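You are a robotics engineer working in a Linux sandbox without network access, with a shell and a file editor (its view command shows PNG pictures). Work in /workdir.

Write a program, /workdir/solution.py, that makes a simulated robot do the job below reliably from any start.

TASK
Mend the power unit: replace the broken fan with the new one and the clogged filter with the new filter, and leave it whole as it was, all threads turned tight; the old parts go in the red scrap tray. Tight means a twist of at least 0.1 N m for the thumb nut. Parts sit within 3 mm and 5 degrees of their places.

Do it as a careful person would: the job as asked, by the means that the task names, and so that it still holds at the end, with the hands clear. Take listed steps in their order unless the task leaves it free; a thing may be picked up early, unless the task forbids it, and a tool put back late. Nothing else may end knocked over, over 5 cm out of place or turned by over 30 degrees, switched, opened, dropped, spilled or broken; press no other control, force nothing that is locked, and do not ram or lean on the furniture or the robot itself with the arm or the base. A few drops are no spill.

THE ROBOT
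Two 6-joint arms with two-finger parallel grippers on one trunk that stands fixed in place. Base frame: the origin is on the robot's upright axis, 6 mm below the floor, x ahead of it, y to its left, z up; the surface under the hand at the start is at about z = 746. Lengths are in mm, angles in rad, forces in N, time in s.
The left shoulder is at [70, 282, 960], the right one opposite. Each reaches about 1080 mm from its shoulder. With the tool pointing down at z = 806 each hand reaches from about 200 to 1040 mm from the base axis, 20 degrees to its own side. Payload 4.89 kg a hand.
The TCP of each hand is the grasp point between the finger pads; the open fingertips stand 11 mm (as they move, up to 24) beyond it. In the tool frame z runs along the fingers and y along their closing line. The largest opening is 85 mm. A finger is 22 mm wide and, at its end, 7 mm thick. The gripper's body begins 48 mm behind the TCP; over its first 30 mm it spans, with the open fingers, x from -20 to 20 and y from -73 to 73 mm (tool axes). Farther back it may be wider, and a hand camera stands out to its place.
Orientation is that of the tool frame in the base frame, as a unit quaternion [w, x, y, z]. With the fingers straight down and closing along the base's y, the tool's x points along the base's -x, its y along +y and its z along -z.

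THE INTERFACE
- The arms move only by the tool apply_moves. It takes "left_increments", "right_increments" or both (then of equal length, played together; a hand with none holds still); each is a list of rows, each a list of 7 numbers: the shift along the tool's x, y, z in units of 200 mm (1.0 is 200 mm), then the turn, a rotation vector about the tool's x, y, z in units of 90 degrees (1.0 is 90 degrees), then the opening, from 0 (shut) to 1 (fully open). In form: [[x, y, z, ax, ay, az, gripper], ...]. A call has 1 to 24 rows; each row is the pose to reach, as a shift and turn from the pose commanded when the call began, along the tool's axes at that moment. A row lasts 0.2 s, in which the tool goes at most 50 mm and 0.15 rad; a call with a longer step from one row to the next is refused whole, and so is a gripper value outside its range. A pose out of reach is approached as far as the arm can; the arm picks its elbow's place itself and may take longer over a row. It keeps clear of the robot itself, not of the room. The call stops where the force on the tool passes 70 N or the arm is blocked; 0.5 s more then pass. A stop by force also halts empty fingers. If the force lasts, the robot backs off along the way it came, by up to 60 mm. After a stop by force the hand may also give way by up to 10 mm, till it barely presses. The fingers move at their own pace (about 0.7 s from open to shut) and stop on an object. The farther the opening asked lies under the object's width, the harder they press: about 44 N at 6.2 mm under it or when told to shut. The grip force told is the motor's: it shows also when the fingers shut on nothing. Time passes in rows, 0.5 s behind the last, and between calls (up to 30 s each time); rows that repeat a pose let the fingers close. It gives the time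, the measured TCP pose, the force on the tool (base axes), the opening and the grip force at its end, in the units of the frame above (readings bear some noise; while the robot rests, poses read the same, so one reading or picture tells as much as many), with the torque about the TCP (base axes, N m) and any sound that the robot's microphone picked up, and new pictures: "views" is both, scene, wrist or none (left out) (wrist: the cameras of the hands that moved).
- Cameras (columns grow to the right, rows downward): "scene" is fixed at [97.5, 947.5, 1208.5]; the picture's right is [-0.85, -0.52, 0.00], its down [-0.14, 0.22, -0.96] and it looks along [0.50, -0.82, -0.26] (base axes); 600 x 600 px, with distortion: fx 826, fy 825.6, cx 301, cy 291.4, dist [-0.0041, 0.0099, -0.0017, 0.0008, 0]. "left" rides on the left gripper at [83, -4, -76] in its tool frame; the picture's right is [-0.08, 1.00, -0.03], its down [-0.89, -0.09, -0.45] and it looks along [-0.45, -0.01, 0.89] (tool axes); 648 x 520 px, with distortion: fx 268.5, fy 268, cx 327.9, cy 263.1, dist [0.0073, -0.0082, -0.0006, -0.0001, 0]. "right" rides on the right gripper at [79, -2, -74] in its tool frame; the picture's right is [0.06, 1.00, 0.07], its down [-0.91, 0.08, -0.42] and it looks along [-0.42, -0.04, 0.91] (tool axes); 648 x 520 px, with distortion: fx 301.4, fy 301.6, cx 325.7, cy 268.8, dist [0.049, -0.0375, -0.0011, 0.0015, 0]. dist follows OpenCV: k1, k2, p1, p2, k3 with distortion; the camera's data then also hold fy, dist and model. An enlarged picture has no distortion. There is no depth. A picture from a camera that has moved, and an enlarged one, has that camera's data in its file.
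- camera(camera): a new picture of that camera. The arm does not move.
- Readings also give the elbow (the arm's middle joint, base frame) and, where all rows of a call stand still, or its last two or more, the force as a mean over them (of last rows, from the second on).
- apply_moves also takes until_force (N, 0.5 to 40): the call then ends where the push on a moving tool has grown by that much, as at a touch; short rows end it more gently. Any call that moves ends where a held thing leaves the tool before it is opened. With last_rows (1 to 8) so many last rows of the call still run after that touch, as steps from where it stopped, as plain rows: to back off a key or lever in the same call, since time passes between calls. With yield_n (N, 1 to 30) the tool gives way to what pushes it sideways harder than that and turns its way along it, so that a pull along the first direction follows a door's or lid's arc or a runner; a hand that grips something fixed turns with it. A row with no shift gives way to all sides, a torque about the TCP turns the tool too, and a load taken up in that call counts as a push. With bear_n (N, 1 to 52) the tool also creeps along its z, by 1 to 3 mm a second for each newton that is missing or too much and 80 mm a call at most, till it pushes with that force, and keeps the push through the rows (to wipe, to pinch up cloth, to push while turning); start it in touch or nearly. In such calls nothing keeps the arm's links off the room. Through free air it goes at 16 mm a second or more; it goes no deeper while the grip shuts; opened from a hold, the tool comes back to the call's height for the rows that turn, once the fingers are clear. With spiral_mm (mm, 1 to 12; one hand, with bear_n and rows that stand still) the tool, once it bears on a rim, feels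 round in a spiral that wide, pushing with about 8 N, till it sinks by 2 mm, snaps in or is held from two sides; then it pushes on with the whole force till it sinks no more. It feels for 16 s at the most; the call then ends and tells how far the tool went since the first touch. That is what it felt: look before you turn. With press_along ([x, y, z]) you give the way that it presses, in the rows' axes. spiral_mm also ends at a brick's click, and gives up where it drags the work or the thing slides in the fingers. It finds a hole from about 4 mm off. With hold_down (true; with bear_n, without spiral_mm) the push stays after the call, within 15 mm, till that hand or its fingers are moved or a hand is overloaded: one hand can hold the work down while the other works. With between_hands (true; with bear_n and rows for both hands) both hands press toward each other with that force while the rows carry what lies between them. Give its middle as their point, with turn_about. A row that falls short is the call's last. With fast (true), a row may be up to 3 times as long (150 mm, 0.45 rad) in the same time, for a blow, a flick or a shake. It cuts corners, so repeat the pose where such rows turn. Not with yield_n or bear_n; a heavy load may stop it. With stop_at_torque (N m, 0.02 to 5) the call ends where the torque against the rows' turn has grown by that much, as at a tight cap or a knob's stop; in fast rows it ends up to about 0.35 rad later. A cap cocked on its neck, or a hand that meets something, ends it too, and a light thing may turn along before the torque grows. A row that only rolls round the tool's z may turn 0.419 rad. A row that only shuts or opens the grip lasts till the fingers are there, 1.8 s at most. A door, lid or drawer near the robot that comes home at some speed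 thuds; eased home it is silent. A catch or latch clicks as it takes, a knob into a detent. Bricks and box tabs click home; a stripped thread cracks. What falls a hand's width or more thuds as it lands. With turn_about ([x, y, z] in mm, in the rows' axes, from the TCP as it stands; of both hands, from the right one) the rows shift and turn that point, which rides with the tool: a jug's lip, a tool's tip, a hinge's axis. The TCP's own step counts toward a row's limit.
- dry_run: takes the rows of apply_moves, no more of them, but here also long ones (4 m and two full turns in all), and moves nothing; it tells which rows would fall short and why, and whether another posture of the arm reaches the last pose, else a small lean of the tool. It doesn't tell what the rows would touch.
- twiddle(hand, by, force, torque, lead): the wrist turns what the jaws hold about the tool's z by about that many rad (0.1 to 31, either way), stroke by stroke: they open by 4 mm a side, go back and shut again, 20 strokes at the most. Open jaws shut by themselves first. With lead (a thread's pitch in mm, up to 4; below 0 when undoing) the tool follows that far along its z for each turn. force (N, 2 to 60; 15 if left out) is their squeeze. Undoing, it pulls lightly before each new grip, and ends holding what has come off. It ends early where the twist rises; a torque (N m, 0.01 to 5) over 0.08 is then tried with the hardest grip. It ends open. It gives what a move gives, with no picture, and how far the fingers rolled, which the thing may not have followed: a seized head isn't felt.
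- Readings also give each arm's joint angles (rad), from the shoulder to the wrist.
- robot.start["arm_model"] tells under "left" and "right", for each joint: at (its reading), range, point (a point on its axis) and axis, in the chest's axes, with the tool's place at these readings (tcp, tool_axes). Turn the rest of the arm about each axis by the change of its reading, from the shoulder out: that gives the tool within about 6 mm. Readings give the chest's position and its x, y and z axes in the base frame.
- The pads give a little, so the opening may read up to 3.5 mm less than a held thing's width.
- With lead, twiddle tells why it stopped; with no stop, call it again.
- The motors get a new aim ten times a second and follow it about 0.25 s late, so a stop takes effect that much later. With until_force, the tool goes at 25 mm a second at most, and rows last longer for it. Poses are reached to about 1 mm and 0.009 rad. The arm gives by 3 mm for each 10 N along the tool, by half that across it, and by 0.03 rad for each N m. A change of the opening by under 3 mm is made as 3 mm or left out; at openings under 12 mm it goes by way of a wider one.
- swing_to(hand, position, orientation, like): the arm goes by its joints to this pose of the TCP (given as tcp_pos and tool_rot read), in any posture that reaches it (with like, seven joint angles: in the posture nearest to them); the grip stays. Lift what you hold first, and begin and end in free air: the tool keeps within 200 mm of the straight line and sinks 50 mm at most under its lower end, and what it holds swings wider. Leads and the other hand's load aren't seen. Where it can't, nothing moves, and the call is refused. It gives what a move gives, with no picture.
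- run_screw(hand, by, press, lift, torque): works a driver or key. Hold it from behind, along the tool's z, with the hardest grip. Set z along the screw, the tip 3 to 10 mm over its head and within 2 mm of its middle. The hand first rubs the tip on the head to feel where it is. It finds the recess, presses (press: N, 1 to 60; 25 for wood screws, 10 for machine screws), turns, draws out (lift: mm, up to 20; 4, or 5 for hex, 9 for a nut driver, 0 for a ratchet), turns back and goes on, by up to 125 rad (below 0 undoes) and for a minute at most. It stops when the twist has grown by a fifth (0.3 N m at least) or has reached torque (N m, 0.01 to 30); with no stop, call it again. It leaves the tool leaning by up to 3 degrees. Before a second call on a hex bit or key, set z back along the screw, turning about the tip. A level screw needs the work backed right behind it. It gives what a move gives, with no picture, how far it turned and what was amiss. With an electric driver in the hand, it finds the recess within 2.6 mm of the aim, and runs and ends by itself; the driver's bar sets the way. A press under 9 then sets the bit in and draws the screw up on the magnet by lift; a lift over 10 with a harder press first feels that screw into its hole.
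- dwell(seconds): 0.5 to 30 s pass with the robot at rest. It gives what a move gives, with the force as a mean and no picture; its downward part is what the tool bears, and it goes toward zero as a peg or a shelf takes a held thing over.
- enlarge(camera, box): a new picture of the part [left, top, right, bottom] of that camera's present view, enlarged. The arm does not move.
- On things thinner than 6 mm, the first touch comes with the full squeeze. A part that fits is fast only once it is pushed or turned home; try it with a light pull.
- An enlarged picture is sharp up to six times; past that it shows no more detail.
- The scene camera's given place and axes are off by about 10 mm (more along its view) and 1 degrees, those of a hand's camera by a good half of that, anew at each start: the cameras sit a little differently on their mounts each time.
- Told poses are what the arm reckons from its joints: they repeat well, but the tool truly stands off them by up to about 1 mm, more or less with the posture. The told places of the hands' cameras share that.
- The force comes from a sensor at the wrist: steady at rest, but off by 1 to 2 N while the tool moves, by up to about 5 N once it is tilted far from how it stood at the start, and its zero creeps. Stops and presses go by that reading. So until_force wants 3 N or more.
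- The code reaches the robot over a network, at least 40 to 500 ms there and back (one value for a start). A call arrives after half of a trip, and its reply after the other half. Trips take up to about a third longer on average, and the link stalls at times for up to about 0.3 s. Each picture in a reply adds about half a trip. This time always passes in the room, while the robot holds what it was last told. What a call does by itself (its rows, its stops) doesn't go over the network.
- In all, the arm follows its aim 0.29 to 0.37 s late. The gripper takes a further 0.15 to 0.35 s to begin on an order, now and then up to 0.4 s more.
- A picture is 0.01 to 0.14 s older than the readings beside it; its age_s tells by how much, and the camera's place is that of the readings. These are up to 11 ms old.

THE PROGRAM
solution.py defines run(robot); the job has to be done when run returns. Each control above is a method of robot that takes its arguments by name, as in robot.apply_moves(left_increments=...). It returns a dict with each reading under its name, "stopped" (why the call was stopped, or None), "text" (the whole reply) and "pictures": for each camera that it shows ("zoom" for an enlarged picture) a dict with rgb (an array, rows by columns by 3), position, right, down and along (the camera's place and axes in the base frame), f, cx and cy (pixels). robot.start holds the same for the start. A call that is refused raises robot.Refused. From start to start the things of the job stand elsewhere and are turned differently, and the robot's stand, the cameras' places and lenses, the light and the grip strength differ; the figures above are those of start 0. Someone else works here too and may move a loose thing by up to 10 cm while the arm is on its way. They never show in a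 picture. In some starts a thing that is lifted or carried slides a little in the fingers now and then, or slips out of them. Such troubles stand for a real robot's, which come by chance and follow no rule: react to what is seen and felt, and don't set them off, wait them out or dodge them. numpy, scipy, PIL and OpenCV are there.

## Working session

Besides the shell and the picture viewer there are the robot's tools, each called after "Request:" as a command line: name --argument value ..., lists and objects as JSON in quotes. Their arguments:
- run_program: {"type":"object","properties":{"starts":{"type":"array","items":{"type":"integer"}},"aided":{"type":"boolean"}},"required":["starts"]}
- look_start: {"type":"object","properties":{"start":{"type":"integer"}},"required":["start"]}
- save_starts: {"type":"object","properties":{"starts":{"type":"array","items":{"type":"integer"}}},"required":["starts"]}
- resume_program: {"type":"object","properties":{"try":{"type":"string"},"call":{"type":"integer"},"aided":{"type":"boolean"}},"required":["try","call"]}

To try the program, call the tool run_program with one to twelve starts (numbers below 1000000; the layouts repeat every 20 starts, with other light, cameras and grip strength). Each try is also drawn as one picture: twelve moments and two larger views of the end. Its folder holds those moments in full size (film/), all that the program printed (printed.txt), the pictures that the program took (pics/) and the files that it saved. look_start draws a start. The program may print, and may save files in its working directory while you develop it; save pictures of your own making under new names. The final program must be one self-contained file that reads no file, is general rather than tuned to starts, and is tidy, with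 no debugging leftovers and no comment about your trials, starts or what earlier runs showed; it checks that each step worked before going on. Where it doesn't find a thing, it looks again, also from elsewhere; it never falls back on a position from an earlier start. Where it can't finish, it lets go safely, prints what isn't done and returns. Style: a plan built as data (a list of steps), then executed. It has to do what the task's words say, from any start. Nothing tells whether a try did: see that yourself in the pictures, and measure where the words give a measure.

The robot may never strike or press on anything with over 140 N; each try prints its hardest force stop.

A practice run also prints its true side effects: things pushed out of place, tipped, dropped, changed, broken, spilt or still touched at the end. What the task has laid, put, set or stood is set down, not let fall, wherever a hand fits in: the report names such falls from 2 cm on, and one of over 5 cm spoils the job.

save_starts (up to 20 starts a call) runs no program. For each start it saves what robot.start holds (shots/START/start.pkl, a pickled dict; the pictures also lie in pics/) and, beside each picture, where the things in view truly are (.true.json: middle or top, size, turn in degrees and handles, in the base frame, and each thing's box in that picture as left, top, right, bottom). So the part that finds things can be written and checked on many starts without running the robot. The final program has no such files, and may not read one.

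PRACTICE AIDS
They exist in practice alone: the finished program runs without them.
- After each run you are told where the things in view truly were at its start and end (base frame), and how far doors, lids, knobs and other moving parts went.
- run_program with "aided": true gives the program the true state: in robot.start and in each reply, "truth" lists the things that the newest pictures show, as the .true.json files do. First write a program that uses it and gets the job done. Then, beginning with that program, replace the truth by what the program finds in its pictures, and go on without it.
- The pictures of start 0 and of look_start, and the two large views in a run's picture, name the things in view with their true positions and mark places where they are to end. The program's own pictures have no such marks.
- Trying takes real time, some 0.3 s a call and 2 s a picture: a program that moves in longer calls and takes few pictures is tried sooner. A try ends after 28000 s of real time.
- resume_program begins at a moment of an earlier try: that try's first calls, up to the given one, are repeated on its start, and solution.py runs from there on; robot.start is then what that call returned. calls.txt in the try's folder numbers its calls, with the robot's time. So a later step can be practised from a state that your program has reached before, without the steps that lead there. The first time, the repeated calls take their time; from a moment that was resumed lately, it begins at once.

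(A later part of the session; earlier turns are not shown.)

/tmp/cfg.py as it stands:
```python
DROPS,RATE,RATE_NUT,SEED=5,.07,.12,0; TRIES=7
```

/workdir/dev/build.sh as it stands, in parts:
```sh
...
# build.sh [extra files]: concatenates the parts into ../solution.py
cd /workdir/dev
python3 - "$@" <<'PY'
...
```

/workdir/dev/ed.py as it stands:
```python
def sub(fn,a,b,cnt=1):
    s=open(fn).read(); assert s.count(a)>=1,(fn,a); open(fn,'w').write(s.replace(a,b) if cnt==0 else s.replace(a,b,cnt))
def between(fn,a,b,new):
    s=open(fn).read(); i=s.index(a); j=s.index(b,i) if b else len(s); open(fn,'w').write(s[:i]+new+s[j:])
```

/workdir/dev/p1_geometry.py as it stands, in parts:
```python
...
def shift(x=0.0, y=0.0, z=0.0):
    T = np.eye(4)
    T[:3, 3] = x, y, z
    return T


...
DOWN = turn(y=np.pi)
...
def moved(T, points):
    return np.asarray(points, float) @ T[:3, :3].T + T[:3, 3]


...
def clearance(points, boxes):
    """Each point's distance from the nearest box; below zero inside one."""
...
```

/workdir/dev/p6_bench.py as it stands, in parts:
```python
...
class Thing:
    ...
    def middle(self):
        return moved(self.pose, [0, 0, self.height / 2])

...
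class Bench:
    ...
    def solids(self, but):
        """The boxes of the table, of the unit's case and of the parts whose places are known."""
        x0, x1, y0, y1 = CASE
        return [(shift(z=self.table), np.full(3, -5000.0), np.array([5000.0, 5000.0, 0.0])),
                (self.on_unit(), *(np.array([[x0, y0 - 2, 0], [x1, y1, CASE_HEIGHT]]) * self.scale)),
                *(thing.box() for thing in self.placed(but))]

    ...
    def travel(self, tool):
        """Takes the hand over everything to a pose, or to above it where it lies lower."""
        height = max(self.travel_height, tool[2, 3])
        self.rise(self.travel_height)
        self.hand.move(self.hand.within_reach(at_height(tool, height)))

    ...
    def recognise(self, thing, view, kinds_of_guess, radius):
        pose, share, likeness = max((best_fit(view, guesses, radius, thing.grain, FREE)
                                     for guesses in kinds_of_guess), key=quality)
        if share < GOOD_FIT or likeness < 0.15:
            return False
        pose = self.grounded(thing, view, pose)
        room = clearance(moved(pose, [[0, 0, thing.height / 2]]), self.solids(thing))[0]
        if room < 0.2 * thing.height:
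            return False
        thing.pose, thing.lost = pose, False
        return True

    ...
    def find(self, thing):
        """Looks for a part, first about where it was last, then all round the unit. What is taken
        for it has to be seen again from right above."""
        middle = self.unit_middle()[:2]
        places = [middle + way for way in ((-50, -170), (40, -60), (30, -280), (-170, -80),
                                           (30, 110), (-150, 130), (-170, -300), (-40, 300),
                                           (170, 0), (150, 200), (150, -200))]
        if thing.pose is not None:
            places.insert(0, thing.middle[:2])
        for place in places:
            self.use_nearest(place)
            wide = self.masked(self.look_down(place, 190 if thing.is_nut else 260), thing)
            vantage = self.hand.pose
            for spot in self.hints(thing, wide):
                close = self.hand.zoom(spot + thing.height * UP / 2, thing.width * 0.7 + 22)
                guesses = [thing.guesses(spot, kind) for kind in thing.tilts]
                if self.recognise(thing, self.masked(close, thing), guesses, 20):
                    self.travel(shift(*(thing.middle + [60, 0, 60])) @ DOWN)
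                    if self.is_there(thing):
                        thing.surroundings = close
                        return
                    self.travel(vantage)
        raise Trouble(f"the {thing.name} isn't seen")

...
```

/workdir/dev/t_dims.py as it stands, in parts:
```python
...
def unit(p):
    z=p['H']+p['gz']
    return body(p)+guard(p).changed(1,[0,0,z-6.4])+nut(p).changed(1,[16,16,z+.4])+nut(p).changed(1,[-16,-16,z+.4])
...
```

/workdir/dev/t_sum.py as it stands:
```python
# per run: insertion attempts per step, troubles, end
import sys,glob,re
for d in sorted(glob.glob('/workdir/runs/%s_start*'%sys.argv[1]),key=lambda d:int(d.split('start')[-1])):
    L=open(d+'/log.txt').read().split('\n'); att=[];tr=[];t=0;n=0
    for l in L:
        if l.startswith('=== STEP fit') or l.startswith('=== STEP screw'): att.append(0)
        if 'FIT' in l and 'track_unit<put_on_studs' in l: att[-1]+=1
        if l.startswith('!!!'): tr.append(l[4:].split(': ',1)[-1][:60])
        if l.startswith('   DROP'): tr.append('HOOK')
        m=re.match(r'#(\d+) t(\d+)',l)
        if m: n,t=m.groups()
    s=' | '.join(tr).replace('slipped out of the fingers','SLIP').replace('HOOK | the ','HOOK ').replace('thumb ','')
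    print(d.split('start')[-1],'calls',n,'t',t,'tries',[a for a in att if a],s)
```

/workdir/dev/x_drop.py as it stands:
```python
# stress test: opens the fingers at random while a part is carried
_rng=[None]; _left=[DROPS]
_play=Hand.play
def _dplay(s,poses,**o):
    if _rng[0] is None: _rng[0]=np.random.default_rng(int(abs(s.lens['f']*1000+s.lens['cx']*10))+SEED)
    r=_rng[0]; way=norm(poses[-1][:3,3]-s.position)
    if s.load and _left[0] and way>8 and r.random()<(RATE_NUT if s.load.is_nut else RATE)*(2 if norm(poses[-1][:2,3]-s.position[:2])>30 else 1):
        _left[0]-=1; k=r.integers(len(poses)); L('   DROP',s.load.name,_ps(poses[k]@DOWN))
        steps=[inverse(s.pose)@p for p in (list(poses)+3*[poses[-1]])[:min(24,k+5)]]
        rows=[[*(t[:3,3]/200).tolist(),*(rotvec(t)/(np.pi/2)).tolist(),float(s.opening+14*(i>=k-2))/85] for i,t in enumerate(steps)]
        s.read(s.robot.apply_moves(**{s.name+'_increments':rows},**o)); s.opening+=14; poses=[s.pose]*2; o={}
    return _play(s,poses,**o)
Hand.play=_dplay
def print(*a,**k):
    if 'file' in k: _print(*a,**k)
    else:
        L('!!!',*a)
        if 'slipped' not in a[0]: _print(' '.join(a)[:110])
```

View /workdir/start0/pics/000_scene.png

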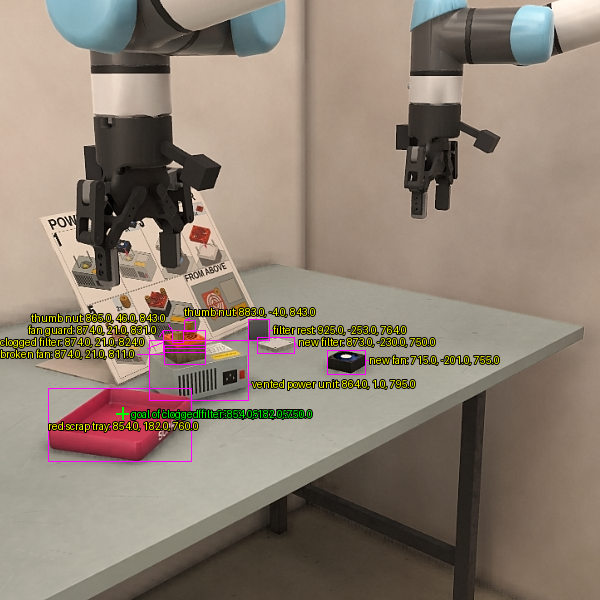

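```bash
cd /workdir/dev && cat > /tmp/e.py <<'E'
import sys; sys.path.insert(0,'/workdir/dev')
from ed import *
f='p6_bench.py'
sub(f,'''        room = clearance(moved(pose, [[0, 0, thing.height / 2]]), self.solids(thing))[0]
        if room < 0.2 * thing.height:
''','''        if clearance(moved(pose, [[0, 0, thing.height / 2]]), self.solids(thing))[0] < 0:
''')
sub(f,'''        for it has to be seen again from right above."""''','''        for it has to be seen again from above. The hand keeps short of the leaflet behind the unit."""''')
sub(f,'''((-50, -170), (40, -60), (30, -280), (-170, -80),
                                           (30, 110), (-150, 130), (-170, -300), (-40, 300),
                                           (170, 0), (150, 200), (150, -200))]
        if thing.pose is not None:
            places.insert(0, thing.middle[:2])''','''((-50, -170), (40, -60), (30, -280), (-170, -80), (30, 110),
                                           (110, 0), (-150, 130), (-170, -300), (-40, 300))]
        farthest = middle + [110, np.inf]
        if thing.pose is not None:
            places.insert(0, np.minimum(thing.middle[:2], farthest))''')
sub(f,"self.travel(shift(*(thing.middle + [60, 0, 60])) @ DOWN)","self.travel(shift(*np.minimum(thing.middle[:2] + [50, 0], farthest)) @ DOWN)")
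E
python3 /tmp/e.py; echo 'DROPS,RATE,RATE_NUT,SEED=5,.07,.12,0' > /tmp/cfg.py; ./build.sh x_log.py /tmp/cfg.py x_drop.py
```

```text
1722 /workdir/solution.py
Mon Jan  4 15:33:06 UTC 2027
```

Request:
run_program --starts '[212,213,217,218,201,203,204,208,210,211,216,219]' --aided true

```text
start 212: the program ran to its end; ended at 1387 s after 398 calls; force stops 0; side effects: worn fan was dropped, not set down; picture: runs/017_start212/film.png
truly, at the start (base frame, mm): new fan middle [492.0, -98.0, 749.0], turned -122.0 degrees; new filter middle [443.0, -223.0, 743.0], turned -134.0 degrees; fan guard middle [574.0, 51.0, 832.0], turned -101.0 degrees; thumb nut middle [558.0, 75.0, 844.0], turned -101.0 degrees; thumb nut middle [590.0, 27.0, 844.0], turned 80.0 degrees; broken fan middle [574.0, 51.0, 810.0], turned -101.0 degrees; clogged filter middle [574.0, 51.0, 824.0], turned -101.0 degrees; red scrap tray top [668.0, 196.0, 743.0], turned 101.0 degrees; red scrap tray middle [668.0, 196.0, 751.0], turned -79.0 degrees; vented power unit middle [568.0, 27.0, 792.0], turned -101.0 degrees; filter rest middle [427.0, -286.0, 745.0], turned -88.0 degrees; blue plug middle [745.0, 445.0, 744.0], turned -106.0 degrees; blue data lead middle [664.0, 510.0, 742.0]; leaflet middle [843.0, -82.0, 869.0], turned -94.0 degrees; blue plug middle [750.0, 501.0, 744.0], turned -129.0 degrees; green plug middle [732.0, 588.0, 744.0], turned -87.0 degrees
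truly, at the end (base frame, mm): new fan middle [574.0, 50.0, 810.0], turned -101.0 degrees; new filter middle [574.0, 50.0, 824.0], turned -101.0 degrees; fan guard middle [574.0, 51.0, 832.0], turned -102.0 degrees; thumb nut middle [558.0, 75.0, 844.0], turned -144.0 degrees; thumb nut middle [590.0, 27.0, 844.0], turned -121.0 degrees; broken fan middle [645.0, 225.0, 753.0], turned -169.0 degrees; clogged filter middle [676.0, 175.0, 747.0], turned -169.0 degrees; red scrap tray top [668.0, 197.0, 743.0], turned 101.0 degrees; blue data lead middle [664.0, 510.0, 742.0]; filter rest middle [427.0, -286.0, 745.0], turned -88.0 degrees; blue plug middle [745.0, 445.0, 744.0], turned -106.0 degrees; blue plug middle [750.0, 501.0, 744.0], turned -129.0 degrees; green plug middle [732.0, 588.0, 744.0], turned -87.0 degrees
put the broken fan in the scrap tray: the fingers missed the broken fan
put the broken fan in the scrap tray: the left hand fell short of its aim
The power unit is mended.

start 213: the program ran to its end; ended at 1557 s after 538 calls; force stops 0; side effects: none; picture: runs/017_start213/film.png
truly, at the start (base frame, mm): new fan middle [675.0, -326.0, 750.0], turned -23.0 degrees; new filter middle [675.0, -108.0, 751.0], turned -112.0 degrees; fan guard middle [643.0, 61.0, 831.0], turned -80.0 degrees; thumb nut middle [619.0, 77.0, 843.0], turned -80.0 degrees; thumb nut middle [666.0, 44.0, 843.0], turned -80.0 degrees; broken fan middle [643.0, 61.0, 809.0], turned -80.0 degrees; clogged filter middle [643.0, 61.0, 823.0], turned -80.0 degrees; red scrap tray top [642.0, 250.0, 744.0], turned 117.0 degrees; filter rest middle [637.0, -91.0, 746.0], turned -138.0 degrees; red scrap tray middle [642.0, 250.0, 753.0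], turned -63.0 degrees; leaflet middle [875.0, -27.0, 865.0], turned -97.0 degrees; vented power unit middle [646.0, 37.0, 792.0], turned -80.0 degrees
truly, at the end (base frame, mm): new fan middle [642.0, 61.0, 809.0], turned -79.0 degrees; new filter middle [642.0, 61.0, 823.0], turned -79.0 degrees; fan guard middle [642.0, 61.0, 831.0], turned -79.0 degrees; thumb nut middle [618.0, 77.0, 843.0], turned 21.0 degrees; thumb nut middle [666.0, 45.0, 843.0], turned 59.0 degrees; broken fan middle [627.0, 280.0, 754.0], turned -153.0 degrees; clogged filter middle [657.0, 219.0, 748.0], turned -64.0 degrees; red scrap tray top [642.0, 250.0, 744.0], turned 116.0 degrees; red scrap tray middle [642.0, 250.0, 753.0], turned -64.0 degrees; blue data lead middle [772.0, 519.0, 742.0]
screw on the far thumb nut: the far thumb nut isn't where it was
screw on the near thumb nut: the near thumb nut isn't where it was
The power unit is mended.

start 217: the program ran to its end; ended at 1850 s after 484 calls; force stops 0; side effects: none; picture: runs/017_start217/film.png
truly, at the start (base frame, mm): new fan middle [714.0, -176.0, 755.0], turned 18.0 degrees; new filter middle [836.0, -196.0, 759.0], turned -118.0 degrees; fan guard middle [727.0, -33.0, 834.0], turned -99.0 degrees; thumb nut middle [711.0, -11.0, 845.0], turned -99.0 degrees; thumb nut middle [743.0, -56.0, 845.0], turned -99.0 degrees; broken fan middle [727.0, -33.0, 813.0], turned -99.0 degrees; clogged filter middle [727.0, -33.0, 826.0], turned -99.0 degrees; red scrap tray top [691.0, 173.0, 749.0], turned 97.0 degrees; red scrap tray middle [691.0, 173.0, 758.0], turned -83.0 degrees; filter rest middle [813.0, -178.0, 752.0], turned -136.0 degrees; vented power unit middle [723.0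, -56.0, 796.0], turned -99.0 degrees; blue data lead middle [686.0, 408.0, 748.0]
truly, at the end (base frame, mm): new fan middle [727.0, -32.0, 813.0], turned 81.0 degrees; new filter middle [726.0, -33.0, 826.0], turned -99.0 degrees; fan guard middle [727.0, -33.0, 834.0], turned -99.0 degrees; thumb nut middle [710.0, -11.0, 845.0], turned -155.0 degrees; thumb nut middle [743.0, -55.0, 845.0], turned 66.0 degrees; broken fan middle [687.0, 204.0, 759.0], turned -173.0 degrees; clogged filter middle [695.0, 140.0, 753.0], turned 97.0 degrees; red scrap tray top [691.0, 173.0, 749.0], turned 97.0 degrees; blue data lead middle [686.0, 408.0, 748.0]; green plug middle [734.0, 569.0, 751.0], turned -128.0 degrees; blue plug middle [752.0, 500.0, 751.0], turned -35.0 degrees; blue plug middle [787.0, 373.0, 751.0], turned -86.0 degrees
The power unit is mended.

start 218: the program ran to its end; ended at 784 s after 328 calls; force stops 0; side effects: none; picture: runs/017_start218/film.png
truly, at the start (base frame, mm): new fan middle [677.0, -289.0, 747.0], turned -174.0 degrees; new filter middle [656.0, -218.0, 748.0], turned -80.0 degrees; fan guard middle [661.0, -4.0, 822.0], turned -114.0 degrees; thumb nut middle [652.0, 21.0, 834.0], turned 162.0 degrees; thumb nut middle [671.0, -29.0, 834.0], turned -10.0 degrees; broken fan middle [661.0, -4.0, 802.0], turned -114.0 degrees; clogged filter middle [661.0, -4.0, 815.0], turned -114.0 degrees; red scrap tray top [719.0, 144.0, 741.0], turned 86.0 degrees; filter rest middle [689.0, -205.0, 743.0], turned -98.0 degrees; red scrap tray middle [719.0, 144.0, 751.0], turned -94.0 degrees; vented power unit middle [651.0, -24.0, 786.0], turned -114.0 degrees; blue data lead middle [776.0, 370.0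, 740.0]; blue plug middle [852.0, 376.0, 742.0], turned -48.0 degrees
truly, at the end (base frame, mm): new fan middle [677.0, -289.0, 747.0], turned -174.0 degrees; new filter middle [656.0, -218.0, 748.0], turned -80.0 degrees; fan guard middle [639.0, -19.0, 822.0], turned -111.0 degrees; thumb nut middle [517.0, -25.0, 744.0], turned -23.0 degrees; thumb nut middle [532.0, 50.0, 744.0], turned -23.0 degrees; broken fan middle [662.0, -5.0, 802.0], turned -115.0 degrees; clogged filter middle [662.0, -5.0, 815.0], turned -115.0 degrees; red scrap tray top [719.0, 144.0, 741.0], turned 86.0 degrees; blue data lead middle [776.0, 370.0, 740.0]
take off the fan guard: the power unit isn't seen
take off the fan guard: the power unit isn't seen
take off the fan guard: the power unit isn't seen
take off the fan guard: the power unit isn't seen
take off the fan guard: the power unit isn't seen
take off the fan guard: the power unit isn't seen
take off the fan guard: the power unit isn't seen
Not done: take off the fan guard; put the clogged filter in the scrap tray; put the broken fan in the scrap tr

start 201: the program ran to its end; ended at 1550 s after 484 calls; force stops 0; side effects: none; picture: runs/017_start201/film.png
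truly, at the start (base frame, mm): new fan middle [680.0, -201.0, 741.0], turned 22.0 degrees; new filter middle [574.0, -182.0, 735.0], turned -107.0 degrees; fan guard middle [601.0, 16.0, 817.0], turned -85.0 degrees; thumb nut middle [580.0, 33.0, 828.0], turned -85.0 degrees; thumb nut middle [621.0, -1.0, 829.0], turned -136.0 degrees; broken fan middle [601.0, 16.0, 796.0], turned -85.0 degrees; clogged filter middle [601.0, 16.0, 809.0], turned -85.0 degrees; red scrap tray top [598.0, 179.0, 735.0], turned 46.0 degrees; red scrap tray middle [598.0, 179.0, 744.0], turned -134.0 degrees; filter rest middle [546.0, -228.0, 737.0], turned -93.0 degrees; blue plug middle [749.0, 350.0, 736.0], turned -78.0 degrees; blue data lead middle [702.0, 428.0, 734.0]; leaflet middle [834.0, 70.0, 856.0], turned -105.0 degrees; vented power unit middle [602.0, -6.0, 780.0], turned -85.0 degrees; blue plug middle [823.0, 477.0, 736.0], turned -86.0 degrees
truly, at the end (base frame, mm): new fan middle [602.0, 16.0, 796.0], turned 5.0 degrees; new filter middle [601.0, 17.0, 809.0], turned -174.0 degrees; fan guard middle [601.0, 17.0, 817.0], turned -85.0 degrees; thumb nut middle [580.0, 34.0, 828.0], turned 122.0 degrees; thumb nut middle [621.0, 0.0, 828.0], turned -90.0 degrees; broken fan middle [622.0, 202.0, 744.0], turned -44.0 degrees; clogged filter middle [574.0, 155.0, 739.0], turned -44.0 degrees; red scrap tray top [598.0, 179.0, 735.0], turned 46.0 degrees; blue data lead middle [702.0, 428.0, 734.0]; filter rest middle [546.0, -228.0, 737.0], turned -93.0 degrees; blue plug middle [749.0, 350.0, 736.0], turned -78.0 degrees
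screw on the far thumb nut: the far thumb nut is caught on something
The power unit is mended.

start 203: the program ran to its end; ended at 1674 s after 566 calls; force stops 0; side effects: none; picture: runs/017_start203/film.png
truly, at the start (base frame, mm): new fan middle [728.0, -46.0, 741.0], turned -169.0 degrees; new filter middle [826.0, -184.0, 736.0], turned -75.0 degrees; fan guard middle [876.0, -37.0, 818.0], turned -98.0 degrees; thumb nut middle [860.0, -16.0, 829.0], turned 82.0 degrees; thumb nut middle [893.0, -59.0, 830.0], turned 79.0 degrees; broken fan middle [876.0, -37.0, 797.0], turned -98.0 degrees; clogged filter middle [876.0, -37.0, 811.0], turned -98.0 degrees; red scrap tray top [846.0, 172.0, 736.0], turned 72.0 degrees; filter rest middle [777.0, -212.0, 738.0], turned -95.0 degrees; red scrap tray middle [846.0, 172.0, 745.0], turned -108.0 degrees; blue plug middle [888.0, 364.0, 737.0], turned -147.0 degrees; blue data lead middle [872.0, 482.0, 734.0]; vented power unit middle [872.0, -60.0, 781.0], turned -98.0 degrees
truly, at the end (base frame, mm): new fan middle [872.0, -38.0, 797.0], turned -98.0 degrees; new filter middle [873.0, -38.0, 811.0], turned -98.0 degrees; fan guard middle [873.0, -38.0, 818.0], turned -97.0 degrees; thumb nut middle [856.0, -17.0, 829.0], turned 20.0 degrees; thumb nut middle [889.0, -60.0, 829.0], turned 109.0 degrees; broken fan middle [856.0, 202.0, 745.0], turned -18.0 degrees; clogged filter middle [836.0, 141.0, 740.0], turned -18.0 degrees; red scrap tray top [846.0, 172.0, 736.0], turned 72.0 degrees
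fit the new filter: the new filter isn't where it was
screw on the near thumb nut: the left hand fell short of its aim
The power unit is mended.

start 204: the program ran to its end; ended at 1633 s after 432 calls; force stops 0; side effects: none; picture: runs/017_start204/film.png
truly, at the start (base frame, mm): new fan middle [875.0, -156.0, 740.0], turned 50.0 degrees; new filter middle [738.0, -163.0, 741.0], turned -88.0 degrees; fan guard middle [838.0, 7.0, 819.0], turned -62.0 degrees; thumb nut middle [811.0, 15.0, 831.0], turned -62.0 degrees; thumb nut middle [864.0, -1.0, 831.0], turned -62.0 degrees; broken fan middle [838.0, 7.0, 798.0], turned -62.0 degrees; clogged filter middle [838.0, 7.0, 812.0], turned -62.0 degrees; red scrap tray top [755.0, 186.0, 734.0], turned 115.0 degrees; filter rest middle [753.0, -202.0, 736.0], turned -100.0 degrees; red scrap tray middle [755.0, 186.0, 743.0], turned -65.0 degrees; blue data lead middle [763.0, 467.0, 733.0]; blue plug middle [862.0, 479.0, 735.0], turned -66.0 degrees; blue plug middle [828.0, 544.0, 735.0], turned -62.0 degrees; vented power unit middle [848.0, -14.0, 781.0], turned -62.0 degrees
truly, at the end (base frame, mm): new fan middle [835.0, 9.0, 798.0], turned 28.0 degrees; new filter middle [836.0, 10.0, 812.0], turned -152.0 degrees; fan guard middle [836.0, 9.0, 819.0], turned -62.0 degrees; thumb nut middle [809.0, 17.0, 831.0], turned 126.0 degrees; thumb nut middle [862.0, 2.0, 831.0], turned -84.0 degrees; broken fan middle [742.0, 214.0, 744.0], turned 115.0 degrees; clogged filter middle [768.0, 158.0, 738.0], turned -156.0 degrees; red scrap tray top [755.0, 186.0, 734.0], turned 115.0 degrees; blue data lead middle [763.0, 467.0, 733.0]
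The power unit is mended.

start 208: the program ran to its end; ended at 1479 s after 454 calls; force stops 0; side effects: worn filter was dropped, not set down; picture: runs/017_start208/film.png
truly, at the start (base frame, mm): new fan middle [646.0, 85.0, 742.0], turned 8.0 degrees; new filter middle [544.0, -83.0, 743.0], turned -114.0 degrees; fan guard middle [543.0, 188.0, 817.0], turned -96.0 degrees; thumb nut middle [526.0, 209.0, 828.0], turned -91.0 degrees; thumb nut middle [559.0, 168.0, 828.0], turned -39.0 degrees; broken fan middle [543.0, 188.0, 796.0], turned -96.0 degrees; clogged filter middle [543.0, 188.0, 809.0], turned -96.0 degrees; red scrap tray top [582.0, 365.0, 736.0], turned 115.0 degrees; filter rest middle [499.0, -95.0, 739.0], turned -109.0 degrees; blue plug middle [613.0, 605.0, 737.0], turned -105.0 degrees; red scrap tray middle [582.0, 365.0, 745.0], turned -65.0 degrees; blue data lead middle [546.0, 664.0, 735.0]; blue plug middle [652.0, 656.0, 737.0], turned -114.0 degrees; green plug middle [559.0, 729.0, 737.0], turned -108.0 degrees; vented power unit middle [539.0, 166.0, 781.0], turned -96.0 degrees
truly, at the end (base frame, mm): new fan middle [543.0, 190.0, 796.0], turned -6.0 degrees; new filter middle [543.0, 190.0, 809.0], turned -96.0 degrees; fan guard middle [543.0, 190.0, 817.0], turned 175.0 degrees; thumb nut middle [526.0, 210.0, 827.0], turned 129.0 degrees; thumb nut middle [559.0, 170.0, 827.0], turned -141.0 degrees; broken fan middle [569.0, 393.0, 746.0], turned -155.0 degrees; clogged filter middle [595.0, 336.0, 740.0], turned -155.0 degrees; red scrap tray top [582.0, 365.0, 736.0], turned 115.0 degrees; red scrap tray middle [582.0, 365.0, 745.0], turned -65.0 degrees; blue plug middle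 [613.0, 605.0, 737.0], turned -105.0 degrees; blue data lead middle [546.0, 664.0, 735.0]; blue plug middle [652.0, 656.0, 737.0], turned -114.0 degrees; green plug middle [559.0, 729.0, 737.0], turned -108.0 degrees; vented power unit middle [539.0, 168.0, 781.0], turned -96.0 degrees
The power unit is mended.

start 210: the program ran to its end; ended at 1515 s after 420 calls; force stops 0; side effects: none; picture: runs/017_start210/film.png
truly, at the start (base frame, mm): new fan middle [844.0, -143.0, 758.0], turned -177.0 degrees; new filter middle [763.0, -222.0, 753.0], turned -115.0 degrees; fan guard middle [860.0, 21.0, 834.0], turned -105.0 degrees; thumb nut middle [847.0, 44.0, 845.0], turned -105.0 degrees; thumb nut middle [873.0, -2.0, 845.0], turned -105.0 degrees; broken fan middle [860.0, 21.0, 814.0], turned -105.0 degrees; clogged filter middle [860.0, 21.0, 827.0], turned -105.0 degrees; red scrap tray top [855.0, 184.0, 753.0], turned 83.0 degrees; filter rest middle [746.0, -154.0, 755.0], turned -61.0 degrees; red scrap tray middle [855.0, 184.0, 762.0], turned -97.0 degrees; blue data lead middle [954.0, 438.0, 752.0]
truly, at the end (base frame, mm): new fan middle [857.0, 22.0, 814.0], turned 76.0 degrees; new filter middle [857.0, 22.0, 827.0], turned -104.0 degrees; fan guard middle [857.0, 22.0, 834.0], turned -104.0 degrees; thumb nut middle [843.0, 45.0, 845.0], turned 140.0 degrees; thumb nut middle [871.0, -1.0, 845.0], turned -168.0 degrees; broken fan middle [851.0, 151.0, 762.0], turned 83.0 degrees; clogged filter middle [858.0, 216.0, 757.0], turned -7.0 degrees; red scrap tray top [855.0, 184.0, 753.0], turned 83.0 degrees
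The power unit is mended.

start 211: the program ran to its end; ended at 1503 s after 433 calls; force stops 0; side effects: worn filter was dropped, not set down; picture: runs/017_start211/film.png
truly, at the start (base frame, mm): new fan middle [439.0, 12.0, 754.0], turned 136.0 degrees; new filter middle [539.0, 77.0, 749.0], turned -80.0 degrees; fan guard middle [544.0, 212.0, 830.0], turned -79.0 degrees; thumb nut middle [522.0, 227.0, 841.0], turned -173.0 degrees; thumb nut middle [566.0, 197.0, 841.0], turned 8.0 degrees; broken fan middle [544.0, 212.0, 809.0], turned -79.0 degrees; clogged filter middle [544.0, 212.0, 822.0], turned -79.0 degrees; red scrap tray top [608.0, 403.0, 749.0], turned 106.0 degrees; filter rest middle [588.0, 51.0, 751.0], turned -82.0 degrees; red scrap tray middle [608.0, 403.0, 758.0], turned -74.0 degrees; blue plug middle [563.0, 611.0, 750.0], turned -121.0 degrees; vented power unit middle [547.0, 190.0, 793.0], turned -79.0 degrees; blue plug middle [623.0, 684.0, 750.0], turned -134.0 degrees; blue data lead middle [518.0, 701.0, 747.0]; leaflet middle [848.0, 327.0, 871.0], turned -80.0 degrees
truly, at the end (base frame, mm): new fan middle [542.0, 212.0, 809.0], turned -167.0 degrees; new filter middle [542.0, 213.0, 822.0], turned -168.0 degrees; fan guard middle [542.0, 213.0, 830.0], turned 13.0 degrees; thumb nut middle [520.0, 227.0, 841.0], turned -154.0 degrees; thumb nut middle [564.0, 198.0, 841.0], turned -38.0 degrees; broken fan middle [599.0, 432.0, 758.0], turned -164.0 degrees; clogged filter middle [616.0, 373.0, 753.0], turned -164.0 degrees; red scrap tray top [608.0, 403.0, 749.0], turned 106.0 degrees; red scrap tray middle [608.0, 403.0, 758.0], turned -74.0 degrees; blue plug middle [563.0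, 611.0, 750.0], turned -121.0 degrees; blue data lead middle [518.0, 701.0, 747.0]; blue plug middle [623.0, 684.0, 750.0], turned -134.0 degrees; vented power unit middle [546.0, 191.0, 793.0], turned -77.0 degrees
The power unit is mended.

start 216: the program ran to its end; ended at 1626 s after 454 calls; force stops 0; side effects: none; picture: runs/017_start216/film.png
truly, at the start (base frame, mm): new fan middle [742.0, -52.0, 753.0], turned 70.0 degrees; new filter middle [720.0, -164.0, 748.0], turned -128.0 degrees; fan guard middle [850.0, 36.0, 829.0], turned -100.0 degrees; thumb nut middle [835.0, 58.0, 839.0], turned -100.0 degrees; thumb nut middle [865.0, 15.0, 840.0], turned 27.0 degrees; broken fan middle [850.0, 36.0, 808.0], turned -100.0 degrees; clogged filter middle [850.0, 36.0, 821.0], turned -100.0 degrees; red scrap tray top [779.0, 191.0, 748.0], turned 94.0 degrees; filter rest middle [762.0, -140.0, 750.0], turned -137.0 degrees; red scrap tray middle [779.0, 191.0, 757.0], turned -86.0 degrees; vented power unit middle [845.0, 14.0, 792.0], turned -100.0 degrees
truly, at the end (base frame, mm): new fan middle [846.0, 37.0, 808.0], turned 82.0 degrees; new filter middle [847.0, 37.0, 821.0], turned 172.0 degrees; fan guard middle [846.0, 37.0, 829.0], turned 172.0 degrees; thumb nut middle [830.0, 58.0, 839.0], turned 159.0 degrees; thumb nut middle [862.0, 16.0, 839.0], turned 13.0 degrees; broken fan middle [776.0, 225.0, 757.0], turned -176.0 degrees; clogged filter middle [782.0, 156.0, 752.0], turned -176.0 degrees; red scrap tray top [779.0, 191.0, 748.0], turned 94.0 degrees
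The power unit is mended.

start 219: the program ran to its end; ended at 1476 s after 450 calls; force stops 0; side effects: none; picture: runs/017_start219/film.png
truly, at the start (base frame, mm): new fan middle [485.0, -104.0, 752.0], turned -12.0 degrees; new filter middle [493.0, -199.0, 754.0], turned -85.0 degrees; fan guard middle [582.0, 78.0, 830.0], turned -88.0 degrees; thumb nut middle [562.0, 97.0, 842.0], turned -88.0 degrees; thumb nut middle [602.0, 59.0, 842.0], turned -88.0 degrees; broken fan middle [582.0, 78.0, 809.0], turned -88.0 degrees; clogged filter middle [582.0, 78.0, 823.0], turned -88.0 degrees; red scrap tray top [654.0, 279.0, 746.0], turned 96.0 degrees; filter rest middle [529.0, -205.0, 748.0], turned -46.0 degrees; vented power unit middle [582.0, 55.0, 793.0], turned -88.0 degrees; red scrap tray middle [654.0, 279.0, 755.0], turned -84.0 degrees; leaflet middle [853.0, -71.0, 865.0], turned -74.0 degrees
truly, at the end (base frame, mm): new fan middle [581.0, 79.0, 809.0], turned 2.0 degrees; new filter middle [581.0, 79.0, 823.0], turned -88.0 degrees; fan guard middle [582.0, 79.0, 830.0], turned -88.0 degrees; thumb nut middle [561.0, 98.0, 842.0], turned 72.0 degrees; thumb nut middle [601.0, 60.0, 842.0], turned 23.0 degrees; broken fan middle [651.0, 312.0, 755.0], turned -174.0 degrees; clogged filter middle [657.0, 246.0, 750.0], turned -174.0 degrees; red scrap tray top [654.0, 279.0, 746.0], turned 96.0 degrees; blue data lead middle [639.0, 480.0, 748.0]; blue plug middle [685.0, 512.0, 747.0], turned -21.0 degrees; blue plug middle [737.0, 535.0, 749.0], turned -61.0 degrees; red scrap tray middle [654.0, 279.0, 755.0], turned -84.0 degrees; filter rest middle [529.0, -205.0, 748.0], turned -47.0 degrees
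The power unit is mended.
```

```bash
cd /workdir/dev; python3 t_sum.py 017 | cut -c1-420; cd ../runs; for s in 208 211; do echo == $s; sed -n '/STEP put the clogged/,/STEP put the broken/p' 017_start$s/log.txt | grep -E ' SEEN|DROP|close_on|STEP|let_go|TOUCH|left the tool' | cut -c1-170| sed 's/_dplay<//'; done
```

```text
201 calls 484 t 1550 tries [1, 1, 1, 1, 1] HOOK far nut SLIP | the clogged filter SLIP | HOOK broken fan SLIP | HOOK new fan SLIP | HOOK far nut SLIP | the far nut is caught on something | HOOK far nut SLIP | The power unit is mended.
203 calls 566 t 1674 tries [1, 1, 1, 1, 1] HOOK near nut SLIP | HOOK far nut SLIP | HOOK clogged filter SLIP | HOOK broken fan SLIP | HOOK broken fan SLIP | the new filter isn't where it was | the left hand fell short of its aim | The power unit is mended.
204 calls 432 t 1633 tries [1, 1, 1, 1, 1] HOOK near nut SLIP | HOOK near nut SLIP | HOOK far nut SLIP | HOOK broken fan SLIP | HOOK new filter SLIP | The power unit is mended.
208 calls 454 t 1479 tries [1, 1, 1, 1, 1] HOOK near nut SLIP | HOOK fan guard SLIP | HOOK clogged filter SLIP | HOOK broken fan SLIP | HOOK fan guard SLIP | The power unit is mended.
210 calls 420 t 1515 tries [1, 1, 1, 1, 1] HOOK far nut SLIP | HOOK far nut SLIP | HOOK broken fan SLIP | HOOK fan guard SLIP | The power unit is mended.
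211 calls 433 t 1502 tries [1, 1, 1, 1, 1] HOOK far nut SLIP | HOOK far nut SLIP | HOOK fan guard SLIP | HOOK fan guard SLIP | HOOK fan guard SLIP | the clogged filter SLIP | The power unit is mended.
212 calls 398 t 1387 tries [1, 1, 1, 1, 1] HOOK far nut SLIP | HOOK fan guard SLIP | HOOK broken fan SLIP | the fingers missed the broken fan | the left hand fell short of its aim | HOOK fan guard SLIP | The power unit is mended.
213 calls 538 t 1557 tries [1, 1, 1, 1, 1] HOOK near nut SLIP | HOOK far nut SLIP | HOOK far nut SLIP | HOOK clogged filter SLIP | HOOK new fan SLIP | the far nut isn't where it was | the near nut SLIP | the near nut isn't where it was | the near nut SLIP | The power unit is mended.
216 calls 454 t 1626 tries [1, 1, 1, 1, 1] HOOK near nut SLIP | HOOK far nut SLIP | HOOK fan guard SLIP | HOOK broken fan SLIP | HOOK broken fan SLIP | The power unit is mended.
217 calls 484 t 1850 tries [1, 1, 1, 1, 1] HOOK near nut SLIP | HOOK near nut SLIP | HOOK far nut SLIP | HOOK clogged filter SLIP | HOOK broken fan SLIP | the far nut SLIP | The power unit is mended.
218 calls 328 t 784 tries [] the far nut SLIP | HOOK fan guard SLIP | the power unit isn't seen | the power unit isn't seen | the power unit isn't seen | the power unit isn't seen | the power unit isn't seen | the power unit isn't seen | the power unit isn't seen | take off the fan guard; put the clogged filter in the scrap 
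219 calls 450 t 1476 tries [1, 1, 1, 1, 1] HOOK near nut SLIP | HOOK far nut SLIP | HOOK far nut SLIP | HOOK far nut SLIP | HOOK fan guard SLIP | The power unit is mended.
== 208
=== STEP put the clogged filter in the scrap tray
   SEEN clogged filter [543.  188.7 809.3] [543.  188.7 805.6] y-96.1 t0.0 [([542.0, 188.0, 809.0], -96.0, 0)]
#185 t680 l set_opening<close_on [542.9 189.  829. ] y-5.8 t0.3 F [ 0.2 -0.1  0.7] w 46.4 24.8 
   DROP clogged filter [596.2 337.  829.6] y-64.6 t0.3
#191 t693 l set_opening<let_go [596.  336.8 800.1] y-64.6 t0.2 F [0.1 0.3 0.5] w 64.3 0.1 
=== STEP put the clogged filter in the scrap tray
   NOT SEEN clogged filter [([599.0, 337.0, 740.0], -154.0, 0)]
   SEEN clogged filter [541.1 303.9 752.1] [537.8 302.3 752.3] y27.1 t93.6 [([599.0, 337.0, 740.0], -154.0, 0)]
   NOT SEEN clogged filter [([599.0, 337.0, 740.0], -154.0, 0)]
   SEEN clogged filter [521.3 344.4 750.3] [518.  342.9 750.6] y23.1 t94.5 [([599.0, 337.0, 740.0], -154.0, 0)]
   NOT SEEN clogged filter [([599.0, 337.0, 740.0], -154.0, 0)]
   NOT SEEN clogged filter [([599.0, 337.0, 740.0], -154.0, 0)]
   SEEN clogged filter [599.5 337.8 740. ] [599.5 337.8 736.3] y-63.9 t0.0 [([599.0, 337.0, 740.0], -154.0, 0)]
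   SEEN clogged filter [599.5 338.  740. ] [599.5 338.  736.3] y-63.9 t0.0 [([599.0, 337.0, 740.0], -154.0, 0)]
   SEEN clogged filter [599.5 337.7 740. ] [599.5 337.7 736.3] y-63.9 t0.0 [([599.0, 337.0, 740.0], -154.0, 0)]
#226 t741 l set_opening<close_on [599.7 336.8 760.7] y-63.8 t0.1 F [ 0.4 -0.3  0.5] w 46.4 24.8 
#234 t755 l move<set_down [596.  336.1 761. ] y-64.7 t0.1 F [0.4 0.6 0.9] w 46.4 24.3 stopped in row 8 (left hand): TOUCH
#235 t757 l set_opening<let_go [596.  336.1 761. ] y-64.7 t0.1 F [0.2 0.6 0.3] w 56.4 0.1 
   SEEN clogged filter [595.7 336.5 740. ] [595.7 336.5 736.3] y-64.8 t0.0 [([595.0, 336.0, 740.0], -155.0, 0)]
=== STEP put the broken fan in the scrap tray
== 211
=== STEP put the clogged filter in the scrap tray
   SEEN clogged filter [542.6 211.8 821.8] [542.6 211.8 818.1] y-77.9 t0.0 [([543.0, 212.0, 822.0], -78.0, 0)]
#254 t830 l set_opening<close_on [542.6 212.3 842. ] y11.9 t0.3 F [0.3 0.3 3.4] w 46.8 26.9 
#257 t837 l move<travel [616.3 373.  894. ] y-74.0 t0.2 F [0.4 0.  0.5] w 40.2 0.1 heard: thud | stopped in row 12 (left hand): the held thing left the tool; the c
=== STEP put the clogged filter in the scrap tray
   SEEN clogged filter [612.5 366.7 751.9] [612.5 366.7 748.2] y16.3 t0.0 [([613.0, 367.0, 753.0], -164.0, 0)]
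   SEEN clogged filter [612.6 366.4 751.9] [612.6 366.4 748.2] y16.3 t0.0 [([613.0, 367.0, 753.0], -164.0, 0)]
   SEEN clogged filter [612.6 366.3 752. ] [612.6 366.3 748.2] y16.3 t0.0 [([613.0, 367.0, 753.0], -164.0, 0)]
#280 t875 l set_opening<close_on [612.3 366.2 772. ] y-73.6 t0.1 F [0.1 0.3 0.5] w 46.8 26.7 
#288 t890 l move<set_down [615.7 373.2 772.2] y-74.1 t0.1 F [ 0.1  0.  -0.4] w 46.8 25.6 stopped in row 8 (left hand): TOUCH
#289 t892 l set_opening<let_go [615.7 373.2 772.2] y-74.1 t0.1 F [ 0.5 -0.1 -0.4] w 56.9 0.1 
   SEEN clogged filter [615.9 372.2 752. ] [615.9 372.2 748.2] y16.0 t0.0 [([616.0, 373.0, 753.0], -164.0, 0)]
=== STEP put the broken fan in the scrap tray
```

```bash
cd /workdir/runs; sed -n '/STEP put the broken/,/STEP fit the new fan/p' 017_start212/log.txt | grep -v -E 'move<rise|move<travel|TRAY|find_unit|visit_unit|FIT' | cut -c1-200| sed 's/_dplay<//'
```

```text
=== STEP put the broken fan in the scrap tray
#197 t703 l move<creep [574.7  50.5 869.9] y-11.9 t0.0 F [-0.4 -0.2 -0.7] w 75.2 0.0 
   SEEN broken fan [575.1  50.5 809.2] [575.1  50.5 799. ] y-101.7 t0.0 [([574.0, 51.0, 810.0], -102.0, 0)]
#199 t705 l move<reach_for [575.1  50.4 856.5] y-11.9 t0.1 F [-0.6 -0.1 -0.8] w 63.2 0.0 
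#200 t708 l move<reach_for [575.   51.1 829.1] y-11.9 t0.0 F [-0.8 -0.3 -0.9] w 63.2 0.1 
#201 t710 l move<reach_for [575.   50.5 824.2] y-11.9 t0.0 F [-0.8 -0.1 -0.7] w 63.2 0.0 
#202 t712 l set_opening<close_on [574.9  50.5 824.2] y-11.9 t0.1 F [-0.4 -0.1 -0.8] w 51.1 22.9 
#203 t716 l move<lift_clear [575.6  50.4 875.1] y-11.9 t0.1 F [-0.4 -0.3 -1.6] w 51.1 23.0 
   DROP broken fan [661.6 227.5 827.5] y-79.3 t0.2
#206 t725 l move<creep [661.5 227.  808.3] y-79.3 t0.4 F [-0.3 -0.4 -1. ] w 59.2 0.0 heard: thud
#207 t726 l move<creep [661.5 227.  808.4] y-79.3 t0.4 F [-0.6 -0.3 -0.9] w 59.2 0.1 
!!! put the broken fan in the scrap tray: the broken fan slipped out of the fingers
#208 t728 l set_opening<let_go [661.5 227.  808.4] y-79.3 t0.4 F [-0.4 -0.5 -0.8] w 69.2 0.1 
#209 t730 l move<back_off [661.3 227.2 853. ] y-79.3 t0.4 F [-0.8 -0.2 -1.3] w 69.2 0.0 
=== STEP put the broken fan in the scrap tray
   SEEN broken fan [645.  225.3 752.8] [645.  225.3 742.6] y11.1 t0.0 [([645.0, 225.0, 753.0], -169.0, 0)]
   SEEN broken fan [645.2 225.3 752.8] [645.2 225.3 742.6] y11.0 t0.0 [([645.0, 225.0, 753.0], -169.0, 0)]
#228 t766 l move<creep [696.9 207.4 808.3] y-18.8 t25.8 F [ 0.5 -0.9 -1.1] w 85.2 0.0 
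   SEEN broken fan [645.3 225.2 752.8] [645.3 225.2 742.6] y11.0 t0.0 [([645.0, 225.0, 753.0], -169.0, 0)]
#230 t769 l move<reach_for [694.6 208.  803.8] y-18.8 t25.6 F [ 0.8 -0.8 -1.2] w 82.4 0.0 
#231 t772 l move<reach_for [680.1 213.3 772.7] y-18.8 t25.8 F [ 0.8 -0.9 -1. ] w 82.4 0.0 
#232 t774 l move<reach_for [678.3 213.6 767.8] y-18.8 t25.6 F [ 0.8 -0.9 -1. ] w 82.4 0.0 
#233 t776 l set_opening<close_on [679.6 211.4 774.2] y-19.1 t25.5 F [ 0.1 -4.6 14. ] w 46.4 4.5 
!!! put the broken fan in the scrap tray: the fingers missed the broken fan
#234 t779 l set_opening<let_go [679.7 211.4 773.6] y-19.0 t25.5 F [ 0.4 -0.5 -1.3] w 56.4 0.0 
#235 t781 l move<back_off [696.5 207.4 808.2] y-18.9 t26.0 F [ 0.5 -0.9 -1.5] w 56.4 0.0 
!!! put the broken fan in the scrap tray: the left hand fell short of its aim
#236 t783 l set_opening<let_go [696.6 207.4 808.1] y-18.8 t26.0 F [ 0.5 -0.9 -1.8] w 66.4 0.0 
#237 t785 l move<back_off [715.7 201.3 848.6] y-18.9 t26.0 F [ 0.6 -0.4 -1.7] w 66.4 0.1 
=== STEP put the broken fan in the scrap tray
   SEEN broken fan [645.1 225.4 752.8] [645.1 225.4 742.6] y11.1 t0.0 [([645.0, 225.0, 753.0], -169.0, 0)]
   SEEN broken fan [645.4 225.1 752.8] [645.4 225.1 742.6] y11.0 t0.0 [([645.0, 225.0, 753.0], -169.0, 0)]
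=== STEP fit the new fan
```

```bash
cd /workdir; cd runs; grep -B14 'fell short' 017_start203/log.txt | cut -c1-210| sed 's/_dplay<//' | grep -v FIT; echo; grep -B12 -A12 'is caught' 017_start201/log.txt | grep -v -E 'FIT|move<travel' | cut -c1-210| sed 's/_dplay<//'; echo; grep -A12 'DROP fan guard' 017_start218/log.txt | cut -c1-170| sed 's/_dplay<//'; echo;  grep -B7 "isn't where" 017_start213/log.txt 017_start203/log.txt -h | grep SEEN | cut -c1-210; ls 017_start218/pics | head -100 | tail -12
```

```text
#503 t1385 l move<rise [685.2 -43.4 881.5] y-0.1 t30.0 F [0.3 0.3 0.1] w 14.0 30.9 
#504 t1390 l move<travel [690.7 -60.  880.8] y-106.8 t49.9 F [2.  2.5 0.3] w 14.0 30.5 
#505 t1392 l move<travel [690.9 -61.2 882. ] y-119.6 t59.9 F [2.5 2.8 0.6] w 14.0 30.5 
#506 t1396 l move<creep [691.6 -62.  790.9] y-119.8 t60.2 F [1.9 2.7 0.9] w 14.0 30.7 
   LOAD #507 near thumb nut in tool [-5.51, 0.01, 27.44] axis [49.6 -0. ] share 1.00 mid [702.1 -43.8 779.6] [([702.0, -44.0, 779.0], 127.0, 0), ([861.0, -60.0, 829.0], 109.0, 0)]
#508 t1398 l move<creep [690.7 -62.3 779.9] y-120.5 t60.0 F [1.8 2.6 0.9] w 14.0 30.5 
#509 t1399 l move<set_down [691.5 -62.  756.7] y-120.5 t59.8 F [1.9 2.8 0.5] w 14.0 30.7 
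#510 t1401 l move<set_down [691.6 -62.1 754. ] y-120.5 t59.9 F [2.3 3.1 1.8] w 14.0 30.2 stopped in row 6 (left hand): TOUCH
#511 t1403 l set_opening<let_go [691.6 -62.1 754. ] y-120.5 t59.9 F [2.3 3.3 1.1] w 24.0 0.0 
#512 t1405 l move<back_off [671.5 -95.5 776.5] y-120.5 t60.0 F [2.1 2.9 0.6] w 24.0 0.1 
   SEEN near thumb nut [702.3 -43.9 739.1] [702.3 -43.9 732. ] y-118.4 t0.0 [([702.0, -44.0, 739.0], 127.0, 0), ([861.0, -60.0, 829.0], 109.0, 0)]
#514 t1407 l move<rise [671.7 -95.7 881.3] y-120.5 t60.0 F [2.  3.1 0. ] w 39.2 0.1 
#515 t1409 l move<travel [675.6 -84.9 880.9] y-99.2 t49.7 F [2.4 1.7 0.6] w 39.2 0.1 
!!! screw on the near thumb nut: the left hand fell short of its aim

   SEEN far thumb nut [569.8  25.9 793.6] [571.4  26.5 786.8] y-159.8 t13.8 [([466.0, -7.0, 738.0], 87.0, 0), ([569.0, 25.0, 794.0], -122.0, 0)]
#367 t1005 l move<creep [545.3  22.9 857.2] y6.9 t14.7 F [-0.8  0.4 -0.3] w 39.7 0.1 
   SEEN far thumb nut [568.7  25.2 792.7] [568.7  25.2 785.7] y21.0 t0.0 [([466.0, -7.0, 738.0], 87.0, 0), ([569.0, 25.0, 794.0], -122.0, 0)]
#369 t1007 l move<reach_for [558.7  26.5 841.9] y7.9 t3.5 F [-0.8  0.1 -0.3] w 27.5 0.1 
#370 t1009 l move<reach_for [561.2  25.8 820. ] y7.3 t3.5 F [-0.4 -0.3 -0.1] w 27.5 0.1 
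#371 t1011 l move<reach_for [559.7  25.4 815.1] y7.3 t3.5 F [-0.6  0.4 -0.4] w 27.5 0.1 
#372 t1013 l set_opening<close_on [559.7  25.4 815.1] y7.3 t3.5 F [-0.6  0.2 -0.1] w 14.7 23.3 
#373 t1015 l move<lift_clear [558.8  25.3 833.3] y7.3 t3.5 F [-0.4  0.  -0.5] w 14.7 22.1 stopped in row 7 (left hand): TOUCH
#374 t1017 l set_opening<let_go [558.9  25.3 833.1] y7.3 t3.5 F [-0.3  0.2 -0.2] w 24.8 0.1 
#375 t1019 l move<back_off [557.9  28.6 878. ] y7.3 t3.5 F [-0.2 -0.1 -0.8] w 24.8 0.0 
!!! screw on the far thumb nut: the far thumb nut is caught on something
   TRAY [597.1 178.4 730.1] y45.7 t0.0 [157.7 129.6]
=== STEP screw on the far thumb nut
   SEEN far thumb nut [565.   25.3 792.7] [565.   25.3 785.7] y-1.3 t0.0 [([466.0, -7.0, 738.0], 87.0, 0), ([566.0, 25.0, 794.0], -98.0, 0)]

   DROP fan guard [600.7 -44.  885.1] y-14.8 t0.1
#126 t525 l move<travel [ 509.3 -102.7  885. ] y0.1 t0.2 F [0.3 0.  0.6] w 54.8 0.0 
#127 t526 l move<travel [ 509.5 -102.6  885.2] y0.0 t0.1 F [ 0.4 -0.2  0.6] w 54.8 0.0 
!!! take off the fan guard: the fan guard slipped out of the fingers
#128 t528 l move<travel [ 612.3  -25.9 1037.2] y0.0 t0.1 F [0.1 0.  0.1] w 84.8 0.1 
   FIT #130 find_unit<recover [ 848.9 -118.3  752.2] y-113.1 t2.1 share 0.57 like 0.14
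   FIT #131 find_unit<recover [1010.     5.2  709. ] y-142.0 t4.7 share 0.67 like 0.17
   FIT #132 find_unit<recover [ 844.3 -103.   741.6] y-21.6 t1.8 share 0.45 like 0.23
#133 t533 l move<travel [ 640.    89.8 1037.2] y0.0 t0.2 F [-0.2 -0.2  0.4] w 84.8 0.0 
   FIT #135 find_unit<recover [ 851.3 -103.4  753.9] y-111.4 t2.6 share 0.44 like 0.16
   FIT #136 find_unit<recover [976.8   3.4 746.8] y-146.7 t3.4 share 0.48 like 0.27
#137 t537 l move<travel [ 799.2   30.5 1036.5] y0.0 t0.1 F [-0.3  0.1  0.4] w 84.8 0.0 
   FIT #139 find_unit<recover [889.6 -53.6 732.5] y67.8 t1.2 share 0.33 like 0.09

   SEEN fan guard [642.3  60.  831.1] [642.3  60.  827. ] y-79.9 t0.0 [([642.0, 60.0, 832.0], -80.0, 0)]
   NOT SEEN far thumb nut [([468.0, -39.0, 747.0], 144.0, 90), ([553.0, 94.0, 747.0], 76.0, 0)]
   SEEN near thumb nut [506.4  87.2 747.8] [504.4  80.  748.3] y79.8 t93.9 [([507.0, 88.0, 747.0], 74.0, 90), ([666.0, 45.0, 843.0], 59.0, 0)]
   NOT SEEN near thumb nut [([507.0, 88.0, 747.0], 74.0, 90), ([666.0, 45.0, 843.0], 59.0, 0)]
   SEEN new fan [844.4 -37.5 797.5] [844.4 -37.5 788. ] y83.0 t0.0 [([844.0, -38.0, 797.0], -97.0, 0)]
   NOT SEEN new filter [([871.0, -221.0, 736.0], -75.0, 0)]
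157_zoom.json
157_zoom.png
158_zoom.json
158_zoom.png
159_zoom.json
159_zoom.png
162_left.json
162_left.png
163_zoom.json
163_zoom.png
164_zoom.json
164_zoom.png
```

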